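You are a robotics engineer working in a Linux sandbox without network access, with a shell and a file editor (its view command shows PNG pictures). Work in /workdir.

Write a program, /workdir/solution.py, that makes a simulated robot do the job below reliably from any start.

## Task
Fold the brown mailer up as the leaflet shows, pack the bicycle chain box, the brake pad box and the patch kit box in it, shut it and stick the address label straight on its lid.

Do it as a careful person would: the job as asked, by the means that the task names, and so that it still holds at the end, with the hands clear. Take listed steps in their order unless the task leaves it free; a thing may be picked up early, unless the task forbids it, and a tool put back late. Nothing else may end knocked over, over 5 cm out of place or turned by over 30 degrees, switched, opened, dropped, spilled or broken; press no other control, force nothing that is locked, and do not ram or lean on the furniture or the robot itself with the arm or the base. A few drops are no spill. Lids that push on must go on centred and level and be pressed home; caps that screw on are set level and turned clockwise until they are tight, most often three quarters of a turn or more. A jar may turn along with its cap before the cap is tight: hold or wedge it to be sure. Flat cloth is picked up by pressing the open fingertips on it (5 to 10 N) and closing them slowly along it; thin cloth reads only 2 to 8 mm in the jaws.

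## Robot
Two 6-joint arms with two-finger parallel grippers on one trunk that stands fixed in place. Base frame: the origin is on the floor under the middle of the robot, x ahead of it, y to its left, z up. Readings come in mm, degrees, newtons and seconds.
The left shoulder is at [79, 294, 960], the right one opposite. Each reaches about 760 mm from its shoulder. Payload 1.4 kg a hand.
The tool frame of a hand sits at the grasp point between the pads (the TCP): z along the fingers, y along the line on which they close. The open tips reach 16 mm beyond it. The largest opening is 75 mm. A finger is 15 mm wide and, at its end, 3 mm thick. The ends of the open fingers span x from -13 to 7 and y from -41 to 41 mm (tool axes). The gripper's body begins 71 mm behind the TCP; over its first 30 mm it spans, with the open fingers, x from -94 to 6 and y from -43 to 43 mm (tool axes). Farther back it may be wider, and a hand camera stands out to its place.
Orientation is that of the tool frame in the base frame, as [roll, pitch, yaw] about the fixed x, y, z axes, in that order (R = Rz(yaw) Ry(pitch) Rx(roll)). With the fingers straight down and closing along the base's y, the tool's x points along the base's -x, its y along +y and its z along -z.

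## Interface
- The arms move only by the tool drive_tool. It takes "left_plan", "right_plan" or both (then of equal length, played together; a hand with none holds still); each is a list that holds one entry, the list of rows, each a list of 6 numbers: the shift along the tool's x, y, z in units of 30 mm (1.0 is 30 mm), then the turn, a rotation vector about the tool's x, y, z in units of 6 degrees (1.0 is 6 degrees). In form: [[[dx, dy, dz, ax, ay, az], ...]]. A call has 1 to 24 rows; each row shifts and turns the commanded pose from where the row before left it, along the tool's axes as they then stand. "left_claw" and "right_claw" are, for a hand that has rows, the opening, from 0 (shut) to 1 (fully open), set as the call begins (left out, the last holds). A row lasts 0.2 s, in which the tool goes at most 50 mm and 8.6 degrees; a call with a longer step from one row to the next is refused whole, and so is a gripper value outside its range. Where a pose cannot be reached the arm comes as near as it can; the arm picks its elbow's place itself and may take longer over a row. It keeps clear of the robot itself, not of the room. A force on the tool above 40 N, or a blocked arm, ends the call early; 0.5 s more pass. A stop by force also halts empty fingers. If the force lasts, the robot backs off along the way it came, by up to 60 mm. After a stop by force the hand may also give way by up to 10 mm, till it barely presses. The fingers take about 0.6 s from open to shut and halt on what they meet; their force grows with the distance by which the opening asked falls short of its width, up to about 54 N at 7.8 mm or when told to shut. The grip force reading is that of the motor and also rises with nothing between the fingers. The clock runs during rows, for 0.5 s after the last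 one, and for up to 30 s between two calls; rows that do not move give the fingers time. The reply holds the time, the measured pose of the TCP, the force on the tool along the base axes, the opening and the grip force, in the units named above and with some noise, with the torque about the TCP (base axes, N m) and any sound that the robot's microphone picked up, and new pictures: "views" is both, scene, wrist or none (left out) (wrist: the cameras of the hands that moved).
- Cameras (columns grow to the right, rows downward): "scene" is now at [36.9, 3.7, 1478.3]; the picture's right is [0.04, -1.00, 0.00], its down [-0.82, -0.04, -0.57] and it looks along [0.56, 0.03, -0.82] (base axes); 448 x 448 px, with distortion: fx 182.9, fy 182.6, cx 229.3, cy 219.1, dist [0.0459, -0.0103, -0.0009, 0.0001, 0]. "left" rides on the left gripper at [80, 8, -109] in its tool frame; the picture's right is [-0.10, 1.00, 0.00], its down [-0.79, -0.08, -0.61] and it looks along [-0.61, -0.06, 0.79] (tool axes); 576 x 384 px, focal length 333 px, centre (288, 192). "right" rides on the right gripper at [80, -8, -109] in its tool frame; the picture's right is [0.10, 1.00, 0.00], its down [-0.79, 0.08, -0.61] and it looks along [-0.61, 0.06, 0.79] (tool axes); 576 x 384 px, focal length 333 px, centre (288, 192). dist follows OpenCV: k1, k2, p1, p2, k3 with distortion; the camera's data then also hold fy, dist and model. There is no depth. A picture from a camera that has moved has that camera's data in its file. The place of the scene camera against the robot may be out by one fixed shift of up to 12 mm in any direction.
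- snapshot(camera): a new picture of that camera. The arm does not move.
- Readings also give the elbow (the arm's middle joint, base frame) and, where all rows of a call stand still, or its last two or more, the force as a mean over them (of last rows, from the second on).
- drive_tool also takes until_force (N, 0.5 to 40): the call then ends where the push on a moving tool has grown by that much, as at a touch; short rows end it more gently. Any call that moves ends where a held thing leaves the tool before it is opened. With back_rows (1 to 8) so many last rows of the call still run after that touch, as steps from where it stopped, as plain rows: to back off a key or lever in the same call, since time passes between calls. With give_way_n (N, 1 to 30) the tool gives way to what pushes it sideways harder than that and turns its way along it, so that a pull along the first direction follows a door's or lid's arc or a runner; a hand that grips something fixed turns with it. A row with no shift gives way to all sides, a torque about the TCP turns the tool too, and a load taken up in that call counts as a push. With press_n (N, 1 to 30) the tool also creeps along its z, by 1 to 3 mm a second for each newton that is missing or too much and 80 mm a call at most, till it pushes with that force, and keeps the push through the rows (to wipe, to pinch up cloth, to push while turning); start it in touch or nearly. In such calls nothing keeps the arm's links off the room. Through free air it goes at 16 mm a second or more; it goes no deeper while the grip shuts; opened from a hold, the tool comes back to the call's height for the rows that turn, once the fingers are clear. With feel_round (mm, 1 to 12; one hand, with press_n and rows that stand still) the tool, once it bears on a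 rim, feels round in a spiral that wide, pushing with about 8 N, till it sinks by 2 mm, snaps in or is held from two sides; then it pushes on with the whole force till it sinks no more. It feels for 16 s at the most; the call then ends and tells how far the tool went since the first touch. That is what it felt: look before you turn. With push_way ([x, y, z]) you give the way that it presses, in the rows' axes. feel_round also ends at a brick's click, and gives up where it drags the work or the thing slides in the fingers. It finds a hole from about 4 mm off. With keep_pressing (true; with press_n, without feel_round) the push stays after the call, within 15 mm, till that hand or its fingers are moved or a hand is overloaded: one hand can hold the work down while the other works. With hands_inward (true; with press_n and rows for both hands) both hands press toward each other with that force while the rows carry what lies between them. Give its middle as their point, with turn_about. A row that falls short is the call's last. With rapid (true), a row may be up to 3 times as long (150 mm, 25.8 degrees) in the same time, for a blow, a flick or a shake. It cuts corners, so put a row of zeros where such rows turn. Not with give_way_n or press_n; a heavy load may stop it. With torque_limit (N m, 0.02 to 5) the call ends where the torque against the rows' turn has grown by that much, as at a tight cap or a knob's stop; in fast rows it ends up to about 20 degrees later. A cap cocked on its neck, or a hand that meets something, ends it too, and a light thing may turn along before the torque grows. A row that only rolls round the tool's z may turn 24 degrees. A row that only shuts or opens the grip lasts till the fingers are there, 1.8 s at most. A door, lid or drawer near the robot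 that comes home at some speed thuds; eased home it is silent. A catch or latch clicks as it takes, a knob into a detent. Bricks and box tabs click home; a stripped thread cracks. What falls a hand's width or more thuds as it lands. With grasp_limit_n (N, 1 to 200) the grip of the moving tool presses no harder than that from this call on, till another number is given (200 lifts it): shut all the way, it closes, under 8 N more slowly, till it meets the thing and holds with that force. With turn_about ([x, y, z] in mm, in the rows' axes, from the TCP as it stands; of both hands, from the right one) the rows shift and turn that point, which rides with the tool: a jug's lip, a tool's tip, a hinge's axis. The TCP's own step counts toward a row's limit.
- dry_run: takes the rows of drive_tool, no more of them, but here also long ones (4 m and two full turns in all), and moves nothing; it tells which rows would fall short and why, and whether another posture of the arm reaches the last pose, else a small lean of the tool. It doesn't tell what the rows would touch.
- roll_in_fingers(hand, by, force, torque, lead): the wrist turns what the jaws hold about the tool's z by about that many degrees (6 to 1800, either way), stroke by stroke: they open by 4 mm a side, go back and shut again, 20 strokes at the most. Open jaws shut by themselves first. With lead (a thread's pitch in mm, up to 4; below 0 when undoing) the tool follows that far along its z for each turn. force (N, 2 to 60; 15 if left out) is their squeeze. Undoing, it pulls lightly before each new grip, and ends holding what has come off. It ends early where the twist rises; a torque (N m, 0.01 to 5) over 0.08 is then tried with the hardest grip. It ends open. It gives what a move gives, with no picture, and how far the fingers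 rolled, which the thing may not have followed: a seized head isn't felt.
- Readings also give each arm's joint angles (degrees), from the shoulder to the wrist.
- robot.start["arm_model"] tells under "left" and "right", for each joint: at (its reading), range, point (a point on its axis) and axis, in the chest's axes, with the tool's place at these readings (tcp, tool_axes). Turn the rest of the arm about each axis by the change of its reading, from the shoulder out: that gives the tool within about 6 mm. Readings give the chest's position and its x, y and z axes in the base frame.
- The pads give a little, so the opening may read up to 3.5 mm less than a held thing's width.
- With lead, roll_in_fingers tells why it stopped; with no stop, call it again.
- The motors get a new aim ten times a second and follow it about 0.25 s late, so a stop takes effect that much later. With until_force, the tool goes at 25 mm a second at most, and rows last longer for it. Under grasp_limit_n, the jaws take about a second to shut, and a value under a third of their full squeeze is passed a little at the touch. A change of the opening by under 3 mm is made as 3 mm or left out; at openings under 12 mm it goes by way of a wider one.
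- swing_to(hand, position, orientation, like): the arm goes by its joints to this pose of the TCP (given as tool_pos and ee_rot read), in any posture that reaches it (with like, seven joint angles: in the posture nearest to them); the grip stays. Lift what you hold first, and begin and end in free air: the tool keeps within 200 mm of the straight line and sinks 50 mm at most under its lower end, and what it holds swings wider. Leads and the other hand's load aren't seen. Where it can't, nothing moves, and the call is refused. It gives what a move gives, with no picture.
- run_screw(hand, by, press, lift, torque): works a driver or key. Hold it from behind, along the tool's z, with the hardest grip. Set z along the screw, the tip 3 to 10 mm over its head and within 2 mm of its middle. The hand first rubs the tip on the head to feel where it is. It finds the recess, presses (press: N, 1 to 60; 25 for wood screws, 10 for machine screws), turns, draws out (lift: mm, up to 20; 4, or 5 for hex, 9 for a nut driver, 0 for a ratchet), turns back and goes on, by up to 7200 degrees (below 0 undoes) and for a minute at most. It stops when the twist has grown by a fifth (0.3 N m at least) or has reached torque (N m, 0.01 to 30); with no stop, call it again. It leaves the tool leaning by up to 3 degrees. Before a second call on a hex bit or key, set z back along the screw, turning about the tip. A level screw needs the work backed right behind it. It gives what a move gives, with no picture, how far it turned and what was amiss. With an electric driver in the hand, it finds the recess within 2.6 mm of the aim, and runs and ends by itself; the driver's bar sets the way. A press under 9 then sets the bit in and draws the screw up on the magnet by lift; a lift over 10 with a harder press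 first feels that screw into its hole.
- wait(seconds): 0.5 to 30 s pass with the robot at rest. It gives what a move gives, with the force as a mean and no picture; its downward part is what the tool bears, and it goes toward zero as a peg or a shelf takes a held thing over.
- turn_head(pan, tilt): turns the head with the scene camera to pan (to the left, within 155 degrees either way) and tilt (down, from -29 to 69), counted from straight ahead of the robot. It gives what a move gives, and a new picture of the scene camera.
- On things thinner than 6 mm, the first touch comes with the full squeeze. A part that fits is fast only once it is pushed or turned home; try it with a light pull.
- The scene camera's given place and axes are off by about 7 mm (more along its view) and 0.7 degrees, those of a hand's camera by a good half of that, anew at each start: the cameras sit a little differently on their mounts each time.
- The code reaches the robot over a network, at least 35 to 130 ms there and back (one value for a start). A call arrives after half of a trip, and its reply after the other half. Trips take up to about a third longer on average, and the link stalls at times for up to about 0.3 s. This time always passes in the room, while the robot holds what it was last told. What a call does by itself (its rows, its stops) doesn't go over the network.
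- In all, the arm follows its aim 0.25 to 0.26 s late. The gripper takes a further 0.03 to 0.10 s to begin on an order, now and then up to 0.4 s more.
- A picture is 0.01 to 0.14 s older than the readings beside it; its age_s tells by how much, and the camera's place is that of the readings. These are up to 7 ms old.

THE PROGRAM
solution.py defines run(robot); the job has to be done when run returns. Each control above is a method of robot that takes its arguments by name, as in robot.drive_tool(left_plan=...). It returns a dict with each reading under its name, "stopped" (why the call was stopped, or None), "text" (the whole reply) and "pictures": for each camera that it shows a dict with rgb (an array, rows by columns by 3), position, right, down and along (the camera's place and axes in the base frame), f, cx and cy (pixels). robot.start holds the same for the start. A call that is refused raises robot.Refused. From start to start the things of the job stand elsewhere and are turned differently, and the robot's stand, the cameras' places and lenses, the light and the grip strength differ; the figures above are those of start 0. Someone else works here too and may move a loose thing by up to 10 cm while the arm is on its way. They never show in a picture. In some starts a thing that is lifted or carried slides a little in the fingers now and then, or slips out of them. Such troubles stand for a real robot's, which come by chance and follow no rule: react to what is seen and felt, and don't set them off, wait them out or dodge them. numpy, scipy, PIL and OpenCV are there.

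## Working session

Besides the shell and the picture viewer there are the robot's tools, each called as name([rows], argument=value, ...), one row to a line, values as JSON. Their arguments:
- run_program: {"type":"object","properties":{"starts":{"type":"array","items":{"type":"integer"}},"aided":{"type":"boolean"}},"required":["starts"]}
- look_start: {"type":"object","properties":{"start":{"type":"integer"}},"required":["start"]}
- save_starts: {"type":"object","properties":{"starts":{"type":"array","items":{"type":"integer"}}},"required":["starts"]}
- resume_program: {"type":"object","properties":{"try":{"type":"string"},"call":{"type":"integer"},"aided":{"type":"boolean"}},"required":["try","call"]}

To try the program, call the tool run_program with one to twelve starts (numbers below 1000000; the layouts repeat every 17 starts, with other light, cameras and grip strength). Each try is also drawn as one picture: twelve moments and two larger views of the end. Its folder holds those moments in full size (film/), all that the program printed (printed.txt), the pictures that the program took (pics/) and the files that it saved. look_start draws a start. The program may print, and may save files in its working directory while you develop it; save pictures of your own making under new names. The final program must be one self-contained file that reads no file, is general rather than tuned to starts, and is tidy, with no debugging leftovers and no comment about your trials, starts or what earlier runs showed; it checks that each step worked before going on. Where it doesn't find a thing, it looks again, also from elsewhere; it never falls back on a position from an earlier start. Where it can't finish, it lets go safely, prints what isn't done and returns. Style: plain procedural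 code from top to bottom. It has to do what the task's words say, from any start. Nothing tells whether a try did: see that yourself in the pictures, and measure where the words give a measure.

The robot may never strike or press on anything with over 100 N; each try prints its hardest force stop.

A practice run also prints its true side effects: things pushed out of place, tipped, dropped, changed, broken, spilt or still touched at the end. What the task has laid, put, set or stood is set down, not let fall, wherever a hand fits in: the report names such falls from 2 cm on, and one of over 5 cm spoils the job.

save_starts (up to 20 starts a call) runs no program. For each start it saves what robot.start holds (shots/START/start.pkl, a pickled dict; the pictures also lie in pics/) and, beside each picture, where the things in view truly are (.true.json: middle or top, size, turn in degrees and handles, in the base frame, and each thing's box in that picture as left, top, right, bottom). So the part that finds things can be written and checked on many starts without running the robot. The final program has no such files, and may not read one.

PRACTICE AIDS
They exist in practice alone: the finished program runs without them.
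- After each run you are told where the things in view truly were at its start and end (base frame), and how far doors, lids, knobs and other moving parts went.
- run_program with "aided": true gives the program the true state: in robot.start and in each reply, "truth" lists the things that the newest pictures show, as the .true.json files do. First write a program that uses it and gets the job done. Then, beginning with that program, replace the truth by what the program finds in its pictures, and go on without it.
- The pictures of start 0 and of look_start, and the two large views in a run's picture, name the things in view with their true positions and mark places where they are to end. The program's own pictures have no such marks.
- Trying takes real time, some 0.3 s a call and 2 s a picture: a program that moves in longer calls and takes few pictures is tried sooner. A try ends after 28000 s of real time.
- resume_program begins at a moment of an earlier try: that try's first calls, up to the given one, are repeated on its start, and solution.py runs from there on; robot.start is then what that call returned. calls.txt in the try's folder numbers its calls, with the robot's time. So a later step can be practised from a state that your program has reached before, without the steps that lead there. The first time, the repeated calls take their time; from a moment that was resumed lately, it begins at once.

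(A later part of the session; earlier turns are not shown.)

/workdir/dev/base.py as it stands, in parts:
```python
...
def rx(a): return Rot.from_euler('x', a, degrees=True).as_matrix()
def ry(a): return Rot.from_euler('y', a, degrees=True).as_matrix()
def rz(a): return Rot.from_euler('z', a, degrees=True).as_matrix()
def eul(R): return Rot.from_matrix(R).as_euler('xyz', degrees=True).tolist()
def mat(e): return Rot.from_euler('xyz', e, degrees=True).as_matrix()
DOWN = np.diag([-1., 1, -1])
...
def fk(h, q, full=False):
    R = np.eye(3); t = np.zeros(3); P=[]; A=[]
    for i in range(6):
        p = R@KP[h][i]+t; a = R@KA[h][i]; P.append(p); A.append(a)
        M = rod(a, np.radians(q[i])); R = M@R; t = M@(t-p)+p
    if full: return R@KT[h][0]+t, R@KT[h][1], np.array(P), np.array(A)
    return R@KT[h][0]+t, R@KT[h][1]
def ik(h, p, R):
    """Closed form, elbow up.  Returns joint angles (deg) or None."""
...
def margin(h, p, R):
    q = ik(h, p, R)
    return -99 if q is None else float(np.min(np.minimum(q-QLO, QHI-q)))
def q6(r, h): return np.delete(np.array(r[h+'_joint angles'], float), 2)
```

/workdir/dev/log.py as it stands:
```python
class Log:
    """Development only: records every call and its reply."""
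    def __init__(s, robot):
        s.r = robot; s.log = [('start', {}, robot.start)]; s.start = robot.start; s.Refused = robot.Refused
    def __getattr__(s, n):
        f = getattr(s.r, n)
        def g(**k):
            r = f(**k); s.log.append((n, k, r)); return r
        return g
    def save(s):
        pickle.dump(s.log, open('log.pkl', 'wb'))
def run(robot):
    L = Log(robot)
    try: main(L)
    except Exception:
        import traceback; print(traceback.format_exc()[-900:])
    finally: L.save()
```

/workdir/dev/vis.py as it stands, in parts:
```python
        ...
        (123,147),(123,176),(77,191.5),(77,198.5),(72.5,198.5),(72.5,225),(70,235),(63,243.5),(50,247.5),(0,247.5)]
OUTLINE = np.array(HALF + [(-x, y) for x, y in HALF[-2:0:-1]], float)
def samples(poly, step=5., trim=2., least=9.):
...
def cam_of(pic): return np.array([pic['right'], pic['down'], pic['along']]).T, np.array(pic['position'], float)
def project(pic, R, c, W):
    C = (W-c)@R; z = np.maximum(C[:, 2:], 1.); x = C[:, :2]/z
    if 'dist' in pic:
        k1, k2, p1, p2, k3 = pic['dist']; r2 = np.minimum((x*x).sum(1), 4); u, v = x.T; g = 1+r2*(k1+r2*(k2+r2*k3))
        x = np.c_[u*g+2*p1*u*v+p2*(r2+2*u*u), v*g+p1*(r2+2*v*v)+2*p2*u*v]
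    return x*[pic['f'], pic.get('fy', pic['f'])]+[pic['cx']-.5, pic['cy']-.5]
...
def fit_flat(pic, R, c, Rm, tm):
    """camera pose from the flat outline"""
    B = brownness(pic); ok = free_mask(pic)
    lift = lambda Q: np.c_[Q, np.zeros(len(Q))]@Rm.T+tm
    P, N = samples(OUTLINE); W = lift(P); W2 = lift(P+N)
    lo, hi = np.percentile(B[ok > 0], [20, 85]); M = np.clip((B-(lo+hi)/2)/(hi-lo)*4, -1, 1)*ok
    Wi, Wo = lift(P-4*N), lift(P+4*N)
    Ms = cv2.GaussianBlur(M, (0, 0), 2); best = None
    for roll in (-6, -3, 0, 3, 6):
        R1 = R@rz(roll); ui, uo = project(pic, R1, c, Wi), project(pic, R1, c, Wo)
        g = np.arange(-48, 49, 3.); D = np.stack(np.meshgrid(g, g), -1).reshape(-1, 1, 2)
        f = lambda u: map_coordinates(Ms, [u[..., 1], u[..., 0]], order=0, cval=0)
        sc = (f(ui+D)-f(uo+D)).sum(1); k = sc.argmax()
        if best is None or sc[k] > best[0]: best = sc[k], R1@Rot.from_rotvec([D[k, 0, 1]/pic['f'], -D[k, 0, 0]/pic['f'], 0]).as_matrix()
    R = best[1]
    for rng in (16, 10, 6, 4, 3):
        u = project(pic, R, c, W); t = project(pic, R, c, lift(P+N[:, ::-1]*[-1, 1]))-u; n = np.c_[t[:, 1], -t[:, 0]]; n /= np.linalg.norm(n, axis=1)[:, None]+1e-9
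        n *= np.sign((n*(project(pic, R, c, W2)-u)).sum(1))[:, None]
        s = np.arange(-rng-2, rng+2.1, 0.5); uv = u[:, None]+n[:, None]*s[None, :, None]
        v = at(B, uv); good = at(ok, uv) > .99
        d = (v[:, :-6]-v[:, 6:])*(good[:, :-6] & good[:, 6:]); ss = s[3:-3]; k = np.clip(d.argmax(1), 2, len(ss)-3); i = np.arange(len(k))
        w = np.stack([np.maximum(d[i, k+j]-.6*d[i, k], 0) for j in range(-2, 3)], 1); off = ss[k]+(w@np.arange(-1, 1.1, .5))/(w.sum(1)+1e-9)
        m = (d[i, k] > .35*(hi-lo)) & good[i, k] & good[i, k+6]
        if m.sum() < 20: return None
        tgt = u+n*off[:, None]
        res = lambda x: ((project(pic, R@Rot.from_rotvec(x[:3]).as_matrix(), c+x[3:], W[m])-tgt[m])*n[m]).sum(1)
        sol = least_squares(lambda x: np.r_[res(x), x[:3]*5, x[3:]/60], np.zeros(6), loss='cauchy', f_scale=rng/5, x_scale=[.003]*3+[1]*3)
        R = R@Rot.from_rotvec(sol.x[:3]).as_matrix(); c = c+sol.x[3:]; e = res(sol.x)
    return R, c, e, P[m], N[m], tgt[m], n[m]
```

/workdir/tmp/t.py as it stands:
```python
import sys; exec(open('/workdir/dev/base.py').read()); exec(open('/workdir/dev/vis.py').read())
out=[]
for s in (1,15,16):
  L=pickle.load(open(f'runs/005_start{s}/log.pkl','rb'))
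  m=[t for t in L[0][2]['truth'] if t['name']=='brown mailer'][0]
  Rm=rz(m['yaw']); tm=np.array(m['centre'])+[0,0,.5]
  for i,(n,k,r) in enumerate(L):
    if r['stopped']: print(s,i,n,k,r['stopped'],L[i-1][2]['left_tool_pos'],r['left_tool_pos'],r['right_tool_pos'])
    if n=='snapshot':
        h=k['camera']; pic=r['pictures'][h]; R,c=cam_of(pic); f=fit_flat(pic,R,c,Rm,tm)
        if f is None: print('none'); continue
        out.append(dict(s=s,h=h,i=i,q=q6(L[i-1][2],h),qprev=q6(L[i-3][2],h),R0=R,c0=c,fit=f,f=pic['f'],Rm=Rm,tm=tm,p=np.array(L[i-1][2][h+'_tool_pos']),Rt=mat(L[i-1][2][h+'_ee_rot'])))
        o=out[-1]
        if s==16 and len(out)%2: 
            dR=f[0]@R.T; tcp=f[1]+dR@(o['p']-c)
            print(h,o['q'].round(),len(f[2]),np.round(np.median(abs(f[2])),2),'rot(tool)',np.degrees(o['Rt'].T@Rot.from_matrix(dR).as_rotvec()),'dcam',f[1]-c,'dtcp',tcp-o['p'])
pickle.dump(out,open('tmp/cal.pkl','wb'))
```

```bash
cd /workdir; sed -i 's/qprev=q6(L\[i-3\]\[2\],h)/qprev=q6([x for x in L[:i-2] if "time" in x[2]][-1][2],h)/; s/    if r\[.stopped.\]: print.*//' tmp/t.py; python3 tmp/t.py
```

```text
left [ 14.  34.  80.  62.  65. -89.] 126 0.19 rot(tool) [-1.5  0.5 -0.4] dcam [-3.4 -1.1  1.7] dtcp [ 0.2 -1.4  0.7]
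left [ 21.  13.  97.  61.  84. -74.] 141 0.1 rot(tool) [-1.7  0.2 -1.1] dcam [-5.3 -3.4  2.5] dtcp [-0.5 -3.6  2.7]
left [ 44.  10. 116.  36. 115. -19.] 154 0.13 rot(tool) [-0.8 -1.3 -2.2] dcam [-6.2 -4.7 -4.3] dtcp [-2.5 -5.  -0.2]
left [ 12.  44.  69.  75.  60. -25.] 141 0.18 rot(tool) [-1.3 -2.  -0.2] dcam [-5.2 -3.3 -3.7] dtcp [-0.1 -2.1 -2.4]
left [ 11.  18. 111.  37.  67. -74.] 149 0.14 rot(tool) [-1.7  0.3 -0.4] dcam [-3.9 -1.1  3.9] dtcp [ 0.  -0.6  3.5]
left [ 33.  12. 124.  10.  93. -44.] 118 0.06 rot(tool) [-1.3 -0.9 -1.2] dcam [-5.6 -0.7  0.1] dtcp [-2.3 -0.7  3.5]
left [ 14.  25. 105.  35.  58. -17.] 152 0.12 rot(tool) [-1.1 -1.7 -0.3] dcam [-4.9 -2.5 -1.6] dtcp [-0.9 -0.9  0.5]
left [ 3. 55. 52. 80. 54. 12.] 110 0.15 rot(tool) [-0.  -2.5 -0.4] dcam [-5.1 -3.1 -2.3] dtcp [-0.2  0.2 -0.9]
left [ 24.  -3. 134.  21.  78.  28.] 201 0.38 rot(tool) [ 0.6 -2.2 -0.8] dcam [-2.7 -4.2 -2. ] dtcp [ 0.3 -2.7  2.3]
left [31. 13. 98. 53. 89. 36.] 174 0.38 rot(tool) [ 1.  -1.9 -1.4] dcam [-2.2 -4.1 -3. ] dtcp [ 0.9 -3.3  0.7]
left [ 61.  26. 103.  46. 129.   2.] 131 0.14 rot(tool) [ 0.  -1.4 -2.4] dcam [-6.  -3.7 -6.5] dtcp [-3.5 -5.1 -2.5]
left [ 46.  16. 106.  45. 109.  66.] 198 0.44 rot(tool) [ 1.6 -1.2 -2. ] dcam [-1.  -5.9 -2.1] dtcp [ 0.4 -5.2  0.6]
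left [ 19.  30.  85.  50.  75. -60.] 128 0.06 rot(tool) [-1.7 -0.5 -0.8] dcam [-4.9  0.9  0.2] dtcp [-0.5  0.9  1.5]
right [ 43.  32.  69.  64. 102. -28.] 165 0.1 rot(tool) [-1.3  0.5  2.4] dcam [-2.2 -2.3 -6.7] dtcp [-1.6 -3.1 -7.1]
right [ 57.  43.  69.  54. 113.  29.] 158 0.14 rot(tool) [-0.4  1.4  2.2] dcam [-0.5 -3.6 -5.9] dtcp [-0.8 -6.8 -8. ]
right [ 55.  40.  76.  58. 112.  -5.] 151 0.16 rot(tool) [-1.2  0.7  2.3] dcam [ 0.1 -5.7 -7.6] dtcp [ 0.4 -7.1 -8.2]
right [22. 28. 93. 47. 56. -2.] 188 0.36 rot(tool) [-0.8  1.   3.4] dcam [ 1.1 -2.2  1.8] dtcp [ 1.  -4.3 -1.3]
right [ 63.  43.  55.  79. 109.  53.] 211 0.41 rot(tool) [0.2 1.6 2.2] dcam [ 2.9 -2.2 -4.5] dtcp [ 1.5 -6.2 -6.8]
right [ 51.  48.  56.  61. 103. -22.] 149 0.14 rot(tool) [-1.4  0.9  2.5] dcam [-0.1 -5.7 -6.6] dtcp [ 0.6 -7.1 -7.5]
right [11. 39. 78. 57. 51.  3.] 138 0.32 rot(tool) [-1.1  0.8  3.2] dcam [ 2.8 -1.6 -0.1] dtcp [ 2.  -2.9 -2.3]
right [ 53.  23. 105.  27. 102.  67.] 180 0.35 rot(tool) [0.6 1.6 2.2] dcam [ 4.1 -6.2 -2.6] dtcp [ 1.6 -8.7 -6.8]
right [ 25.  28.  90.  44.  63. -17.] 180 0.17 rot(tool) [-0.9  0.8  3.2] dcam [-3.6 -0.5 -1.1] dtcp [-2.4 -2.2 -3.2]
right [ 51.  50.  61.  50. 108.  15.] 131 0.25 rot(tool) [-0.7  1.4  2.3] dcam [-0.3 -3.4 -5.8] dtcp [-0.4 -6.1 -8. ]
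right [ 29.  25. 100.  34.  67.  31.] 169 0.39 rot(tool) [-0.2  1.6  3.1] dcam [ 2.4 -2.9  1.4] dtcp [ 0.1 -5.1 -2.6]
right [ 55.  41.  62.  71. 112.  43.] 169 0.24 rot(tool) [0.  1.5 2.2] dcam [ 2.1 -2.  -4.5] dtcp [ 0.8 -5.7 -6.7]
right [ 52.  36.  84.  46. 114.  36.] 134 0.36 rot(tool) [-0.3  1.5  2.1] dcam [ 2.8 -5.3 -5.2] dtcp [ 1.8 -8.3 -7.6]
```

```bash
cd /workdir; cat > tmp/t2.py <<'E'
import sys; exec(open('/workdir/dev/base.py').read()); exec(open('/workdir/dev/vis.py').read())
np.set_printoptions(precision=2)
D=pickle.load(open('tmp/cal.pkl','rb'))
# template refinement: mean signed residual per outline edge (mm, outward)
acc={}
for o in D:
    R,c,e,P,N,tg,n=o['fit']; pic=dict(f=o['f'],cx=288,cy=192)
    lift=lambda Q: np.c_[Q,np.zeros(len(Q))]@o['Rm'].T+o['tm']
    sc=((project(pic,R,c,lift(P+N))-project(pic,R,c,lift(P)))*n).sum(1)
    cm=o['Rm'].T@(c-o['tm'])
    for p,nn,ee,s in zip(P,N,e,sc):
        facing=(cm[:2]-p)@nn/cm[2]
        acc.setdefault((round(abs(nn[0])*np.sign(nn[0]*p[0]),2),round(nn[1],2),round(float(p@nn))),[]).append((-ee/s,facing))
for k,v in acc.items():
    v=np.array(v); a=v[v[:,1]<0,0]; b=v[v[:,1]>0.1,0]
    print(tuple(map(float,k)),len(a),'%.2f'%np.median(a) if len(a) else '',len(b),'%.2f'%np.median(b) if len(b) else '')
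# mount nominal
for s in (1,15,16):
  for h in ('left','right'):
    O=[o for o in D if o['s']==s and o['h']==h]
    M=np.array([np.r_[o['Rt'].T@(o['c0']-o['p']),np.degrees(Rot.from_matrix(o['Rt'].T@o['R0']).as_rotvec())] for o in O]); print(s,h,M.mean(0),M.std(0),O[0]['f'])
E
python3 tmp/t2.py
```

```text
(1.0, -0.0, 123.0) 878 -0.30 164 -0.03
(0.32, 0.95, 206.0) 1856 0.05 0 
(1.0, -0.0, 72.0) 622 -0.03 242 0.46
(0.97, 0.24, 125.0) 309 0.03 49 -0.01
(0.77, 0.64, 203.0) 359 -0.06 0 
(0.29, 0.96, 251.0) 356 -0.02 0 
(0.0, 1.0, 248.0) 1779 -0.07 0 
(0.83, -0.55, 21.0) 178 0.13 461 1.20
(0.76, -0.65, 0.0) 146 0.57 536 1.75
(0.54, -0.84, -45.0) 58 0.99 413 2.25
(0.29, -0.96, -80.0) 21 1.01 289 2.62
(0.05, 1.0, 106.0) 732 0.04 0 
(0.51, 0.86, 140.0) 1175 0.18 7 0.05
(1.0, -0.0, 130.0) 1992 0.10 347 0.06
(0.0, 1.0, 50.0) 450 0.53 2 0.63
(0.05, 1.0, 52.0) 2246 0.85 11 1.30
(1.0, -0.0, 203.0) 1956 -0.07 59 -0.25
(1.0, -0.0, 206.0) 496 -0.45 14 -0.90
(0.05, -1.0, 52.0) 204 0.09 1464 0.50
(0.0, -1.0, 50.0) 56 -0.13 298 0.13
(0.51, -0.86, 140.0) 416 -0.47 214 -0.47
(0.05, -1.0, 106.0) 167 -0.51 206 -0.51
(0.0, -1.0, 104.0) 1085 0.03 1415 0.04
1 left [  81.06    7.9  -110.27  -28.47  -31.43   91.72] [0.38 0.84 0.25 0.06 0.04 0.04] 332.9
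1 right [  79.48   -8.61 -110.27  -30.52  -27.75   81.04] [0.77 0.58 0.37 0.05 0.05 0.02] 332.9
15 left [  80.44    8.89 -110.15  -28.49  -31.32   91.77] [0.81 0.44 0.37 0.05 0.05 0.04] 332.9
15 right [  80.4    -8.7  -110.5   -30.66  -27.73   81.07] [0.52 0.49 0.39 0.05 0.05 0.04] 332.9
16 left [  80.7     7.58 -110.15  -28.47  -31.43   91.76] [0.48 0.52 0.28 0.06 0.04 0.04] 332.9
16 right [  79.27   -8.27 -109.8   -30.52  -27.78   81.07] [0.49 0.64 0.25 0.06 0.05 0.03] 332.9
```

```bash
cd /workdir; python3 - <<'E'
s=open('dev/vis.py').read()
import re
a=s.index('HALF ='); b=s.index('OUTLINE =')
s=s[:a]+'''HALF = [(0,-93.5),(5,-94.8),(8.7,-98.5),(10,-103.6),(85,-103.6),(85,-101.6),(104,-100.6),(129.5,-85.6),(129.5,-56),(127,-52.5),(129.5,-50.4),(143.3,-50.4),(143.3,-46.4),(203,-43.7),
        (203,-9),(205.5,-8),(205.5,8),(203,9),(203,43.9),(143.3,46.6),(143.3,50.6),(129.5,50.6),(127,52.5),(129.5,56),(129.5,85.8),(104,100.8),(85,101.8),(80,104),(80,106.5),(90.5,109.7),(101.8,117),(113.3,131.6),
        (122.8,147),(122.8,175.8),(77,191.3),(77,198.3),(72.5,198.3),(72.5,225),(70,235),(63,243.3),(50,247.2),(0,247.2)]
'''+s[b:]
open('dev/vis.py','w').write(s)
E
python3 tmp/t.py >/dev/null; cat > tmp/t3.py <<'E'
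import sys; exec(open('/workdir/dev/base.py').read()); exec(open('/workdir/dev/vis.py').read())
np.set_printoptions(precision=2)
D=pickle.load(open('tmp/cal.pkl','rb'))
def grav(h,q):
    p,R,P,A=fk(h,q,True)
    ms=[(1,(P[1]+P[2])/2,1.2),(2,(P[2]+P[3])/2,1.0),(3,(P[3]+P[4])/2,.45),(4,P[4],.4),(5,p-R[:,2]*95-R[:,0]*44,.75)]
    return np.array([sum(A[i]@np.cross(c-P[i],[0,0,-9.81e-3*m]) for j,c,m in ms if j>=i) for i in range(6)])
def run(O,h,use,show=False):
    G=[grav(h,o['q']) for o in O]
    def pose(x,o,g):
        q=o['q']+x[:6]*use[0]+use[1]*x[6:12]*g+use[2]*x[12:18]*np.tanh(g/.05)+use[3]*x[18:24]*np.sign(o['q']-o['qprev'])+use[4]*x[33:39]*np.radians(o['q']-np.array([25,35,80,55,90,0]))
        p0,R0=fk(h,o['q']); p,R=fk(h,q)
        Rc=R@R0.T@o['R0']; c=p+R@R0.T@(o['c0']-p0)
        c=c+R@x[24:27]; Rc=Rc@Rot.from_rotvec(np.radians(x[27:30])).as_matrix()
        Z=rz(x[32]); return Z@Rc, Z@(c-o['tm'])+o['tm']+[x[30],x[31],0]+use[5]*x[39:42]
    def res(x):
        r=[]
        for o,g in zip(O,G):
            Rc,c=pose(x,o,g); v=o['R0'].T@(o['p']-o['c0'])
            r+= [c+Rc@v-o['fit'][1]-o['fit'][0]@v, 4*np.degrees(Rot.from_matrix(Rc@o['fit'][0].T).as_rotvec())]
        return np.concatenate(r)
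    sig=np.r_[[3]*6,[1]*6,[1]*6,[1]*6,[4]*3,[.5]*3,.5,.5,.4,[2]*6,[5]*3]
    s=least_squares(lambda x:np.r_[res(x),x/sig],np.zeros(42),loss='soft_l1',f_scale=2); e=res(s.x).reshape(-1,6)
    print(h,use,'rms pos',np.sqrt((e[:,:3]**2).mean(0)),'rot',np.sqrt((e[:,3:]**2).mean(0))/4)
    if show: x=s.x; print('   off',x[:6],'comp',x[6:12],'play',x[12:18],'\n   dir',x[18:24],'cam',x[24:30],'blank',x[30:33],'gain',x[33:39],x[39:])
for s in (1,15,16):
  for h in ('left','right'):
    O=[o for o in D if o['s']==s and o['h']==h and len(o['fit'][2])>80 and np.linalg.norm(o['fit'][1]-o['c0'])<25]
    print(s,len(O))
    run(O,h,(1,0,0,0,0,0),s==16); run(O,h,(1,1,1,1,0,0),True)
E
python3 tmp/t3.py
```

```text
1 26
left (1, 0, 0, 0, 0, 0) rms pos [0.83 1.41 1.39] rot [0.27 0.21 0.2 ]
left (1, 1, 1, 1, 0, 0) rms pos [0.67 1.66 1.37] rot [0.26 0.17 0.2 ]
   off [-0.    0.61  0.41  0.11  1.46 -0.3 ] comp [-0.   -0.03 -0.07  0.16  0.42  0.  ] play [-0.    0.07  0.05  0.12 -0.08  0.  ] 
   dir [-0.03  0.02  0.02 -0.02  0.07  0.02] cam [-1.05 -2.64 -0.54 -0.28  0.5   0.62] blank [ 0.9  -0.9   0.01] gain [0. 0. 0. 0. 0. 0.] [0. 0. 0.]
1 26
right (1, 0, 0, 0, 0, 0) rms pos [0.89 1.   1.18] rot [0.14 0.17 0.16]
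right (1, 1, 1, 1, 0, 0) rms pos [0.76 0.88 1.16] rot [0.17 0.17 0.16]
   off [-0.36  0.63 -0.49  2.02  0.86 -0.5 ] comp [ 0.   -0.02  0.07  0.39 -0.55  0.  ] play [-0.    0.07 -0.05  0.1   0.04 -0.  ] 
   dir [-0.1  -0.04  0.08  0.06 -0.02 -0.08] cam [-6.83  3.44  8.36 -0.16 -0.34 -0.37] blank [5.5  1.78 0.2 ] gain [0. 0. 0. 0. 0. 0.] [0. 0. 0.]
15 26
left (1, 0, 0, 0, 0, 0) rms pos [0.59 1.27 0.99] rot [0.16 0.13 0.13]
left (1, 1, 1, 1, 0, 0) rms pos [0.4  1.33 0.9 ] rot [0.11 0.08 0.11]
   off [-0.06  0.12 -0.31  0.33  0.36  2.28] comp [0.   0.02 0.04 0.16 0.46 0.  ] play [ 0.    0.01 -0.03  0.13  0.03 -0.  ] 
   dir [-0.05 -0.01  0.06  0.01 -0.01  0.01] cam [-2.31 -4.76  1.3  -0.23 -0.    0.11] blank [ 0.28 -0.15 -0.28] gain [0. 0. 0. 0. 0. 0.] [0. 0. 0.]
15 26
right (1, 0, 0, 0, 0, 0) rms pos [0.95 0.96 0.77] rot [0.16 0.13 0.17]
right (1, 1, 1, 1, 0, 0) rms pos [0.88 1.01 0.75] rot [0.14 0.12 0.17]
   off [-0.03 -0.35 -0.24 -2.14 -1.31 -0.38] comp [0.   0.06 0.17 0.09 0.14 0.  ] play [ 0.   -0.04 -0.03  0.12  0.08 -0.  ] 
   dir [-0.01 -0.04 -0.02  0.04 -0.01 -0.  ] cam [ 1.29 -0.01 -1.61  0.26 -0.27 -0.3 ] blank [-2.43 -0.86 -0.69] gain [0. 0. 0. 0. 0. 0.] [0. 0. 0.]
16 26
left (1, 0, 0, 0, 0, 0) rms pos [0.7  0.73 1.18] rot [0.15 0.15 0.14]
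   off [ 0.31 -0.48  1.23 -2.72  0.46  0.93] comp [-0.  0.  0.  0. -0. -0.] play [ 0. -0.  0.  0. -0.  0.] 
   dir [ 0.  0. -0.  0. -0. -0.] cam [-0.02  0.19 -1.73 -0.06 -0.17 -0.15] blank [-3.04  0.5   0.73] gain [0. 0. 0. 0. 0. 0.] [0. 0. 0.]
left (1, 1, 1, 1, 0, 0) rms pos [0.75 0.8  0.93] rot [0.12 0.13 0.14]
   off [ 0.37 -1.44  1.3  -2.62  0.43  0.92] comp [0.   0.09 0.   0.1  0.68 0.  ] play [-0.   -0.16  0.14  0.11  0.06  0.  ] 
   dir [ 0.01 -0.06 -0.    0.01  0.01  0.04] cam [ 0.32  0.05 -0.68 -0.14 -0.16 -0.12] blank [-1.42  0.38  0.84] gain [0. 0. 0. 0. 0. 0.] [0. 0. 0.]
16 26
right (1, 0, 0, 0, 0, 0) rms pos [0.77 0.74 0.69] rot [0.12 0.08 0.14]
   off [-0.89  0.18  0.95  0.01 -1.11  2.48] comp [ 0. -0.  0. -0. -0. -0.] play [ 0.  0. -0. -0. -0.  0.] 
   dir [ 0.  0.  0. -0. -0. -0.] cam [-1.35 -0.05  0.38  0.06 -0.11  0.01] blank [-0.16 -0.32  0.88] gain [0. 0. 0. 0. 0. 0.] [0. 0. 0.]
right (1, 1, 1, 1, 0, 0) rms pos [0.62 0.78 0.63] rot [0.1  0.09 0.13]
   off [-0.89 -0.12 -0.62  0.   -1.06  2.5 ] comp [ 0.    0.03  0.31  0.18 -0.03  0.  ] play [ 0.   -0.01 -0.07 -0.08  0.07  0.  ] 
   dir [-0.03 -0.07 -0.02  0.04 -0.01 -0.05] cam [-1.35 -0.09  0.42  0.08 -0.08  0.03] blank [-0.14 -0.3   0.88] gain [0. 0. 0. 0. 0. 0.] [0. 0. 0.]
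```

```bash
cd /workdir; cat > tmp/t4.py <<'E'
import sys; exec(open('/workdir/dev/base.py').read()); exec(open('/workdir/dev/vis.py').read())
np.set_printoptions(precision=2)
D=pickle.load(open('tmp/cal.pkl','rb'))
for o in [o for o in D if o['s']==16 and o['h']=='left'][:8]:
    p,R=fk('left',o['q'])
    print(o['q'],o['Rt'].T@(o['c0']-o['p']),R.T@(o['c0']-p), p-o['p'], o['c0']-o['p']-o['Rt']@[80,8,-109])
for h in('left','right'):
    M=[];A=[]
    for s in range(17):
        d=pickle.load(open(f'shots/{s}/start.pkl','rb')); R,c=cam_of(d['pictures'][h]); Rt=mat(d[h+'_ee_rot'])
        M.append(Rt.T@(c-d[h+'_tool_pos'])); A.append(Rt.T@R)
    print(np.mean(M,0),np.std(M,0),np.round(np.mean(A,0),4).tolist(), [pickle.load(open(f'shots/{s}/start.pkl','rb'))['pictures'][h]['f'] for s in range(5)])
# tracking errors in joint space
L=pickle.load(open('runs/005_start16/log.pkl','rb')); E=[]
for i,(n,k,r) in enumerate(L):
    if n=='swing_to' and i+1<len(L) and L[i+1][0]=='wait':
        h=k['hand']; qc=ik(h,k['position'],mat(k['orientation'])); prev=[x for x in L[:i] if 'time' in x[2]][-1][2]
        E.append(np.r_[(q6(L[i+1][2],h)-qc),np.sign(qc-q6(prev,h)),q6(r,h)-qc])
E=np.array(E); print(E[:,:6].mean(0),E[:,:6].std(0),(E[:,:6]*E[:,6:12]).mean(0),(E[:,:6]*E[:,6:12]).std(0),(E[:,12:]*E[:,6:12]).mean(0))
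E
python3 tmp/t4.py
```

```text
[ 14.   33.6  80.4  62.4  65.3 -89.4] [  79.7     6.64 -109.66] [  79.49    6.83 -109.92] [-0.14  0.14 -0.37] [-1.36  0.33  0.64]
[ 48.4   5.1 113.6  51.  111.4   7.3] [  80.86    7.51 -110.29] [  80.93    7.66 -110.39] [-0.15 -0.08 -0.33] [-1.4   0.03  0.83]
[ 20.7  13.   96.6  61.3  84.2 -73.6] [  79.95    6.94 -110.06] [  80.29    6.87 -110.11] [-0.12 -0.29 -0.04] [-1.17  0.19  0.92]
[32.  22.  84.1 68.5 86.3 61.2] [  80.82    8.46 -109.92] [  81.12    8.47 -110.11] [ 0.24  0.05 -0.22] [-0.98  0.09  0.87]
[ 43.7  10.4 116.1  35.9 115.2 -19.4] [  80.5     7.56 -110.39] [  81.01    7.37 -110.2 ] [ 0.27 -0.48  0.38] [-1.24  0.05  0.91]
[ 20.7   9.4 116.1  33.9  83.6  -8. ] [  81.02    7.17 -110.02] [  81.11    7.23 -110.01] [ 0.14 -0.1   0.2 ] [-1.54 -0.01  0.63]
[ 11.5  44.3  68.6  74.9  59.6 -24.8] [  81.08    7.15 -109.24] [  81.24    6.99 -109.69] [-0.02 -0.14 -0.58] [-1.28  0.11  0.54]
[ 23.7  13.3 114.7  31.6  78.6 -31. ] [  80.39    7.19 -110.26] [  80.5     6.99 -110.17] [0.16 0.02 0.16] [-1.17  0.26  0.99]
[  80.23    8.08 -109.79] [0.73 0.93 0.23] [[-0.0978, -0.7869, -0.6092], [0.9952, -0.0771, -0.0601], [0.0004, -0.6122, 0.7907]] [332.9, 332.9, 332.9, 332.9, 332.9]
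[  80.03   -8.01 -110.17] [0.73 0.9  0.26] [[0.0971, -0.7869, -0.6094], [0.9953, 0.0771, 0.0591], [0.0005, -0.6123, 0.7907]] [332.9, 332.9, 332.9, 332.9, 332.9]
[ 0.03  0.08 -0.06 -0.02  0.01  0.03] [0.16 0.39 0.36 0.26 0.27 0.21] [ 0.02 -0.36 -0.25 -0.13 -0.23 -0.16] [0.16 0.18 0.26 0.22 0.14 0.14] [ 0.02 -0.38 -0.29 -0.13 -0.22 -0.16]
```

```bash
cd /workdir; cat > tmp/t5.py <<'E'
import sys; exec(open('/workdir/dev/base.py').read()); exec(open('/workdir/dev/vis.py').read())
L=pickle.load(open('runs/004_start16/log.pkl','rb'))
pics=[r['pictures']['left'] for n,k,r in L[1:] if 'left' in r.get('pictures',{})]
def crop(im,u,v): return cv2.resize(im[v-12:v+48,u-30:u+30],None,fx=7,fy=7,interpolation=cv2.INTER_NEAREST)
g=lambda a:(255*(a/255.)**.6).astype(np.uint8)
cv2.imwrite('tmp/a.png',g(np.hstack([crop(pics[0]['rgb'],200,160),crop(pics[1]['rgb'],287,152),crop(pics[0]['rgb'],375,146)]))[...,::-1])
E
python3 tmp/t5.py
```

```text
(no output)
```

View /workdir/tmp/a.png

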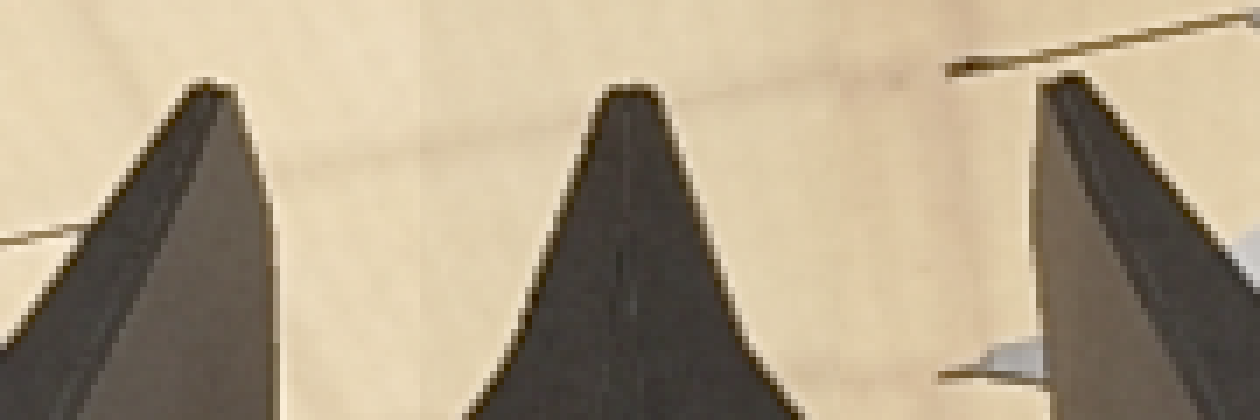

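```bash
cd /workdir; cat >> dev/vis.py <<'E'
MOUNT = {'left': (np.array([80, 8, -110.]), Rot.from_matrix([[-0.0978, -0.7869, -0.6092], [0.9952, -0.0771, -0.0601], [0.0004, -0.6122, 0.7907]]).as_matrix()),
         'right': (np.array([80, -8, -110.]), Rot.from_matrix([[0.0971, -0.7869, -0.6094], [0.9953, 0.0771, 0.0591], [0.0005, -0.6123, 0.7907]]).as_matrix())}
def tip_points(width): return np.array([[3., s*(width/2+2.2), 14.5] for s in (-1, 1)])
def find_tips(pic, h, width):
    g = pic['rgb'].astype(np.float32).mean(2); out = []
    guess = project(pic, MOUNT[h][1], MOUNT[h][0], tip_points(width))
    for s, (u0, v0) in zip((-1, 1), guess):
        u0, v0 = int(u0), int(v0); w = cv2.resize(g[v0-30:v0+50, u0-45:u0+45], None, fx=4, fy=4, interpolation=cv2.INTER_LINEAR)
        bg, fg = np.median(w[:60]), np.percentile(w[240:], 10)
        if bg < fg+60: return None
        dark = cv2.morphologyEx((w < (bg+fg)/2).astype(np.uint8), cv2.MORPH_OPEN, np.ones((9, 9)))
        n, lab = cv2.connectedComponents(dark); k = np.bincount(lab[-1][lab[-1] > 0], minlength=2).argmax()
        m = lab == k; top = np.nonzero(m.sum(1) >= 10)[0]
        if k == 0 or top[0] < 20 or top[0] > 230: return None
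        row = np.nonzero(m[top[0]+12])[0]
        if not 20 < len(row) < 55: return None
        u = row[0]-.5 if s < 0 else row[-1]+.5
        out.append([u0-45+(u+.5)/4-.5, v0-30+(top[0]+12)/4-.5])
    return np.array(out)
E
cat > tmp/t5.py <<'E'
import sys; exec(open('/workdir/dev/base.py').read()); exec(open('/workdir/dev/vis.py').read())
np.set_printoptions(precision=2)
for h in('left','right'):
    X=[]
    for s in range(17):
        d=pickle.load(open(f'shots/{s}/start.pkl','rb')); pic=d['pictures'][h]
        t=find_tips(pic,h,75)
        if t is None: continue
        f=least_squares(lambda x:(project(pic,MOUNT[h][1],MOUNT[h][0]+x,tip_points(75))-t).ravel(),np.zeros(3)); X.append(np.r_[f.x,f.fun[1]])
    X=np.array(X); print(h,len(X),X.mean(0),X.std(0)); print(X[:,:3].T)
L=pickle.load(open('runs/005_start16/log.pkl','rb'))
for h in('left','right'):
    T=[find_tips(r['pictures'][h],h,0) for n,k,r in L[1:] if h in r['pictures']]; T=np.array([t for t in T if t is not None]); print(len(T),np.median(T,0).ravel(),T.std(0).ravel())
E
python3 tmp/t5.py
```

```text
left 12 [-5.72 -0.06  5.69 -0.03] [5.36 3.6  6.97 0.7 ]
[[ -4.51  -0.94  -3.31  -5.63  -7.83  -1.86   1.79 -20.9   -6.41  -8.48  -5.12  -5.5 ]
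 [ -0.85   3.49   0.38  -1.7   -0.35  -2.5    1.87  -7.53   3.74   1.59   5.84  -4.72]
 [  2.77   5.36   4.05   2.23   9.41  -1.47   1.19  25.95  -0.81   9.77   6.22   3.65]]
right 16 [-4.49 -0.98  5.79 -0.17] [3.75 1.88 3.66 0.3 ]
[[ -2.99  -9.59  -0.9    1.65  -3.22  -4.42  -5.66  -4.96  -8.38  -4.06   1.48 -12.53  -9.01  -2.55  -2.63  -4.13]
 [  1.34   2.18  -1.79  -2.08  -0.54  -0.38   0.68  -3.45  -0.3   -3.01   0.52  -0.55  -5.74  -0.66  -1.03  -0.82]
 [ -0.6    8.77   4.4   -1.27   5.51   9.82   5.9    6.26   5.49   7.33   2.24  14.37   7.07   7.64   4.17   5.54]]
26 [281.75 154.75 291.25 154.75] [0.05 0.12 0.12 0.12]
26 [286.75 155.75 296.25 155.75] [0.   0.07 0.12 0.05]
```

```bash
cd /workdir; python3 - <<'E'
s=open('dev/vis.py').read()
s=s.replace("[3., s*(width/2+2.2), 14.5]","[7.3, s*(width/2+2.2), 10.]")
s=s.replace("    return R, c, e, P[m], N[m], tgt[m], n[m]","    J = sol.jac; cov = np.linalg.inv(J.T@J)*1.0\n    return R, c, e, P[m], N[m], tgt[m], n[m], cov")
open('dev/vis.py','w').write(s)
E
cat > dev/core.py <<'E'
TABLE = 750.; CARD = 1.5
HANDS = ('left', 'right')
SIDE = {'left': 1, 'right': -1}
S = {}
def unit(v): v = np.asarray(v, float); return v/np.linalg.norm(v)
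def rv(R): return Rot.from_matrix(R).as_rotvec()
def ex(w): return Rot.from_rotvec(w).as_matrix()
def P(*a): print(*a, file=S['out'], flush=True)
def begin(robot):
    S.update(robot=robot, read=robot.start, cal={h: np.zeros(12) for h in HANDS}, views=[], tips={h: [] for h in HANDS}, out=open('out.txt', 'w'))
    S['cmd'] = {h: read_pose(h) for h in HANDS}
def read_pose(h): return np.array(S['read'][h+'_tool_pos'], float), mat(S['read'][h+'_ee_rot'])
def shifted(h, p, R, off):
    q = ik(h, p, R)
    if q is None: q = q6(S['read'], h); p0, R0 = fk(h, q); p1, R1 = fk(h, q+off); return p+p1-p0, R1@R0.T@R
    return fk(h, q+off)
def pose(h):
    q = q6(S['read'], h); p0, R0 = fk(h, q); p1, R1 = fk(h, q+S['cal'][h][:6]); p, R = read_pose(h)
    return p+p1-p0, R1@R0.T@R
def to_cmd(h, p, R): return shifted(h, p, R, -S['cal'][h][:6])
def aim(h): return shifted(h, *S['cmd'][h], S['cal'][h][:6])
def camera(h, p, R, cal):
    return R@MOUNT[h][1]@ex(np.radians(cal[9:12])), p+R@(MOUNT[h][0]+cal[6:9])
def note(r):
    if 'time' in r: S['read'] = r
    return r
def swing(h, p, R):
    pc, Rc = to_cmd(h, np.array(p, float), R)
    r = note(S['robot'].swing_to(hand=h, position=pc.tolist(), orientation=eul(Rc)))
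    S['cmd'][h] = read_pose(h) if r['stopped'] else (pc, Rc)
    if r['stopped']: P('STOP', r['stopped'])
    return r
def between(a, b, t): return a[0]+(b[0]-a[0])*t, a[1]@ex(rv(a[1].T@b[1])*t)
def drive(cmds, claw=None, **kw):
    """cmds: hand -> list of commanded poses, one a row"""
    n = max(len(c) for c in cmds.values()); last = {k: kw.pop(k) for k in ('views',) if k in kw}
    for i in range(0, n, 24):
        args = dict(kw)
        for h, c in cmds.items():
            c = (c+[c[-1]]*n)[i:min(n, i+24)]; rows = []; p, R = S['cmd'][h]
            for p1, R1 in c:
                rows.append(np.r_[R.T@(p1-p)/30, np.degrees(rv(R.T@R1))/6].tolist()); p, R = p1, R1
            args[h+'_plan'] = [rows]; S['cmd'][h] = (p, R)
            if claw and h in claw and i == 0: args[h+'_claw'] = float(np.clip(claw[h]/75, 0, 1))
        if i+24 >= n: args.update(last)
        r = note(S['robot'].drive_tool(**args))
        if r['stopped'] or 'short' in r['text']:
            P('STOP', r['stopped'], [l for l in r['text'].split('\n') if 'short' in l])
            for h in cmds: S['cmd'][h] = read_pose(h)
            break
    return r
def go(paths, step=25., turn=7., claw=None, rest=0, **kw):
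    """paths: hand -> list of true poses; hands pass their waypoints together"""
    n = max(len(w) for w in paths.values()); out = {h: [] for h in paths}; cur = {h: aim(h) for h in paths}
    for i in range(n):
        nxt = {h: (np.array(w[min(i, len(w)-1)][0], float), w[min(i, len(w)-1)][1]) for h, w in paths.items()}
        k = int(np.ceil(max(max(np.linalg.norm(nxt[h][0]-cur[h][0])/step, np.degrees(np.linalg.norm(rv(cur[h][1].T@nxt[h][1])))/turn, 1e-6) for h in paths)))
        for h in paths: out[h] += [to_cmd(h, *between(cur[h], nxt[h], (j+1)/k)) for j in range(k)]
        cur = nxt
    for h in paths: out[h] += [out[h][-1]]*rest
    return drive(out, claw, **kw)
def grip(claw, rows=2, **kw): return drive({h: [S['cmd'][h]]*rows for h in claw}, claw, **kw)
def settle(goals, tol=0.8, tries=3):
    for _ in range(tries):
        todo = {}
        for h, (p, R) in goals.items():
            pm, Rm = pose(h); pa, Ra = aim(h)
            if np.linalg.norm(p-pm) > tol: todo[h] = [(pa+(p-pm), R@Rm.T@Ra)]
        if not todo: break
        go(todo)
def photo(h): 
    r = S['robot'].snapshot(camera=h); S['truth'] = r.get('truth'); return r['pictures'][h]
def box_frame(b=None):
    b = S['box'] if b is None else b
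    return rz(b[2]), np.array([b[0], b[1], TABLE+CARD])
def W(x, y, z=0.):
    Rm, tm = box_frame(); return Rm@np.array([x, y, z-CARD], float)+tm
def survey(h):
    pic = photo(h); t = find_tips(pic, h, S['read'][h+'_width'])
    if t is not None: S['tips'][h].append((S['read'][h+'_width'], t, pic))
    R, c = camera(h, *pose(h), S['cal'][h]); Rm, tm = box_frame(); f = fit_flat(pic, R, c, Rm, tm)
    if f is None or len(f[2]) < 60: P('no fit'); return False
    q = q6(S['read'], h); p0, R0 = fk(h, q); p, Rr = read_pose(h)
    T = np.eye(6); T[3:, 3:] = Rm.T
    cov = T@f[7]@T.T+np.diag([np.radians(.15)**2]*3+[.6**2]*3)
    S['views'].append(dict(h=h, q=q, dp=p-p0, dR=R0.T@Rr, R=Rm.T@f[0], c=Rm.T@(f[1]-tm), white=np.linalg.inv(np.linalg.cholesky(cov)), lay=S['lay']))
    P('view', h, len(f[2]), np.round(np.median(abs(f[2])), 2), t is not None)
    return True
def calibrate():
    lays = sorted({v['lay'] for v in S['views']}); S['lays'][S['lay']] = S['box']
    sig = np.array([.7, .7, .7, 2, 2, 2, 3, 3, 3, .35, .35, .35])
    def res(x):
        cal = {'left': x[:12], 'right': x[12:24]}; out = [x[:24]/np.tile(sig, 2)]
        for v in S['views']:
            h = v['h']; i = 24+3*lays.index(v['lay']); Rm, tm = box_frame(x[i:i+3])
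            p, R = fk(h, v['q']+cal[h][:6]); Rc, c = camera(h, p+v['dp'], R@v['dR'], cal[h])
            out.append(v['white']@np.r_[rv(v['R'].T@Rm.T@Rc), Rm.T@(c-tm)-v['c']])
        for h in HANDS:
            Rc, c = camera(h, np.zeros(3), np.eye(3), cal[h])
            for w, t, pic in S['tips'][h]: out.append((project(pic, Rc, c, tip_points(w))-t).ravel()/.6)
        return np.concatenate(out)
    s = least_squares(res, np.concatenate([S['cal']['left'], S['cal']['right']]+[S['lays'][k] for k in lays]), loss='soft_l1', f_scale=2)
    S['cal'] = {'left': s.x[:12], 'right': s.x[12:24]}
    for i, k in enumerate(lays): S['lays'][k] = s.x[24+3*i:27+3*i]
    S['box'] = S['lays'][S['lay']]
    P('cal', s.x[:12], s.x[12:24], S['box'], 'rms', np.round(np.sqrt(np.mean(s.fun**2)), 2))
def hand_R(z, y):
    z = unit(z); y = unit(np.array(y, float)-z*(np.array(y, float)@z)); return np.array([np.cross(y, z), y, z]).T
def view_pose(h, target, yaw, pitch, roll, dist):
    s = SIDE[h]; R = rz(-s*yaw)@ry(-pitch)@rx(s*roll)@DOWN
    return np.array(target)-R@unit([-0.42, 0, 0.9])*dist-R@MOUNT[h][0], R
PARK = {'left': (np.array([230., 300, 960]), rz(-30)@DOWN), 'right': (np.array([230., -300, 960]), rz(30)@DOWN)}
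def survey_all():
    for h in HANDS:
        for k, (yaw, pitch, roll, dist) in enumerate([(0, 5, 0, 350), (75, 5, 0, 330), (10, 15, -30, 330), (45, 25, 15, 320)]):
            for extra in (0, 5, 10, 15, 20, 25):
                p, R = view_pose(h, W(0, 15), yaw, pitch+extra, roll, dist)
                if margin(h, p, R) > 5: break
            p[2] = max(p[2], 860)
            swing(h, p, R); grip({h: 75 if k in (0, 3) else 0}, 3); survey(h)
        calibrate(); swing(h, *PARK[h])
def truth(names=None, cam='scene'):
    r = S['robot'].snapshot(camera=cam); T = r.get('truth') or []
    return ' '.join('%s=%s' % (''.join(w[0] for w in t['name'].split()[2:]), round(t['now'])) if 'now' in t else 'BOX%s %s t%s' % (t['centre'], t['yaw'], t['tilt']) for t in T if t['name'].startswith('brown mailer') and 'centre' in t)
E
cat > dev/e3.py <<'E'
def main(robot):
    begin(robot)
    m=[t for t in robot.start['truth'] if t['name']=='brown mailer'][0]
    S['box']=np.array([m['centre'][0],m['centre'][1],m['yaw']]); S['lay']=0; S['lays']={}
    for h in HANDS: swing(h,*PARK[h])
    survey_all()
    P('CALLS',len(robot.log)-1); pickle.dump({k:v for k,v in S.items() if k not in('robot','out')},open('state.pkl','wb'))
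    h='left'; spot=W(-185,-110)
    spot=np.array([380,190,750.]); spot=W(-170,110)
    swing(h,spot+[0,0,100],DOWN)
    for w,R,name in [(0,DOWN,'down'),(0,ry(-15)@DOWN,'p15'),(0,ry(15)@DOWN,'p-15'),(0,ry(-40)@DOWN,'p40'),(0,rx(-20)@DOWN,'r20'),(0,rx(-45)@DOWN,'r45'),(0,rx(-65)@DOWN,'r65'),(75,rx(-20)@DOWN,'o20'),(75,rx(-45)@DOWN,'o45'),(75,rx(-60)@DOWN,'o60'),(75,rx(-70)@DOWN,'o70')]:
        tips=np.array([[x,s*(w/2+2),16] for x in (-5,7) for s in(-1,1)]); low=tips[(tips@R.T)[:,2].argmin()]
        p=spot-R@low
        if margin(h,p,R)<2: P(name,'unreachable'); continue
        go({h:[(p+[0,0,30],R)]},claw={h:w}); 
        for d in ((8,3,0,-3,-6,-10,-15,-20,-30) if name in('down','r45') else (8,-8)):
            go({h:[(p+[0,0,d],R)]},step=8,rest=2); pm,Rm=pose(h)
            P(name,d,'tip',pm+Rm@low-spot,'rot',np.degrees(rv(Rm@R.T)),S['read'][h+'_mean force'],'dq',q6(S['read'],h)-ik(h,*S['cmd'][h]))
        go({h:[(p+[0,0,30],R)]})
E
cat > build.sh <<'E'
cd /workdir; cat dev/base.py dev/vis.py dev/core.py "$@" dev/log.py > solution.py; python3 -m py_compile solution.py
E
sh build.sh dev/e3.py
```

```text
(no output)
```

run_program(starts=[1], aided=true)

```text
start 1: the program ran to its end; ended at 101 s after 83 calls; force stops 0; side effects: none; picture: runs/006_start1/film.png
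truly, at the start (base frame, mm): brown mailer middle [370.0, -9.0, 751.0], turned -98.0 degrees; bicycle chain box middle [367.0, 281.0, 760.0], turned -141.0 degrees; brown mailer inside top [374.0, -10.0, 753.0], turned -98.0 degrees; brake pad box middle [512.0, 241.0, 759.0], turned -166.0 degrees; patch kit box middle [328.0, -309.0, 760.0], turned 170.0 degrees; address label middle [419.0, -367.0, 826.0], turned -91.0 degrees; brown mailer left front ear middle [311.0, 106.0, 751.0], turned to -0.0 degrees (shut 90.0, open 0.0); brown mailer left outer wall middle [386.0, 105.0, 751.0], turned to -0.0 degrees (shut 90.0, open 0.0); brown mailer left wall top middle [391.0, 136.0, 751.0], turned to -0.0 degrees (shut 90.0, open 0.0); brown mailer left inner wall middle [395.0, 166.0, 751.0], turned to -0.0 degrees (shut 90.0, open 0.0); brown mailer right outer wall middle [353.0, -124.0, 751.0], turned to -0.0 degrees (shut 90.0, open 0.0); brown mailer right front ear middle [281.0, -104.0, 751.0], turned to -0.0 degrees (shut 90.0, open 0.0); brown mailer right wall top middle [349.0, -155.0, 751.0], turned to -0.0 degrees (shut 90.0, open 0.0); brown mailer right inner wall middle [345.0, -185.0, 751.0], turned to -0.0 degrees (shut 90.0, open 0.0); brown mailer front wall middle [294.0, 1.0, 751.0], turned to 0.0 degrees (shut 90.0, open 0.0); brown mailer left back ear middle [459.0, 85.0, 751.0], turned to 0.0 degrees (shut 90.0, open 0.0)
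truly, at the end (base frame, mm): brown mailer middle [370.0, -9.0, 751.0], turned -98.0 degrees; bicycle chain box middle [367.0, 281.0, 760.0], turned -141.0 degrees; brown mailer inside top [374.0, -10.0, 753.0], turned -98.0 degrees; brake pad box middle [515.0, 239.0, 759.0], turned -165.0 degrees; patch kit box middle [328.0, -309.0, 760.0], turned 170.0 degrees; address label middle [419.0, -367.0, 826.0], turned -91.0 degrees; brown mailer left back ear middle [459.0, 85.0, 751.0], turned to 0.0 degrees (shut 90.0, open 0.0); brown mailer left lid wing middle [534.0, 65.0, 751.0], turned to 0.0 degrees (shut 90.0, open 0.0); brown mailer left inner wall middle [395.0, 166.0, 751.0], turned to -0.0 degrees (shut 90.0, open 0.0); brown mailer left wall top middle [391.0, 136.0, 751.0], turned to -0.0 degrees (shut 90.0, open 0.0); brown mailer left outer wall middle [386.0, 105.0, 751.0], turned to -0.0 degrees (shut 90.0, open 0.0); brown mailer back wall middle [446.0, -20.0, 751.0], turned to -0.0 degrees (shut 90.0, open 0.0); brown mailer lid middle [520.0, -31.0, 751.0], turned to -0.0 degrees (shut 90.0, open 0.0); brown mailer left front ear middle [311.0, 106.0, 751.0], turned to -0.0 degrees (shut 90.0, open 0.0); brown mailer tuck flap middle [590.0, -41.0, 751.0], turned to -0.0 degrees (shut 90.0, open 0.0); brown mailer front wall middle [294.0, 1.0, 751.0], turned to 0.0 degrees (shut 90.0, open 0.0)
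truly, parts that move: brown mailer left front ear turns from 90 (shut) to 0 (open) degrees: -0 at the start, -0 to -0 on the way, -0 at the end; brown mailer left outer wall turns from 90 (shut) to 0 (open) degrees: -0 at the start, -0 to -0 on the way, -0 at the end; brown mailer left wall top turns from 90 (shut) to 0 (open) degrees: -0 at the start, -0 to -0 on the way, -0 at the end; brown mailer left inner wall turns from 90 (shut) to 0 (open) degrees: -0 at the start, -0 to -0 on the way, -0 at the end; brown mailer right outer wall turns from 90 (shut) to 0 (open) degrees: -0 at the start, -0 to -0 on the way, -0 at the end; brown mailer right front ear turns from 90 (shut) to 0 (open) degrees: -0 at the start, -0 to -0 on the way, -0 at the end; brown mailer right wall top turns from 90 (shut) to 0 (open) degrees: -0 at the start, -0 to -0 on the way, -0 at the end; brown mailer right inner wall turns from 90 (shut) to 0 (open) degrees: -0 at the start, -0 to -0 on the way, -0 at the end
```

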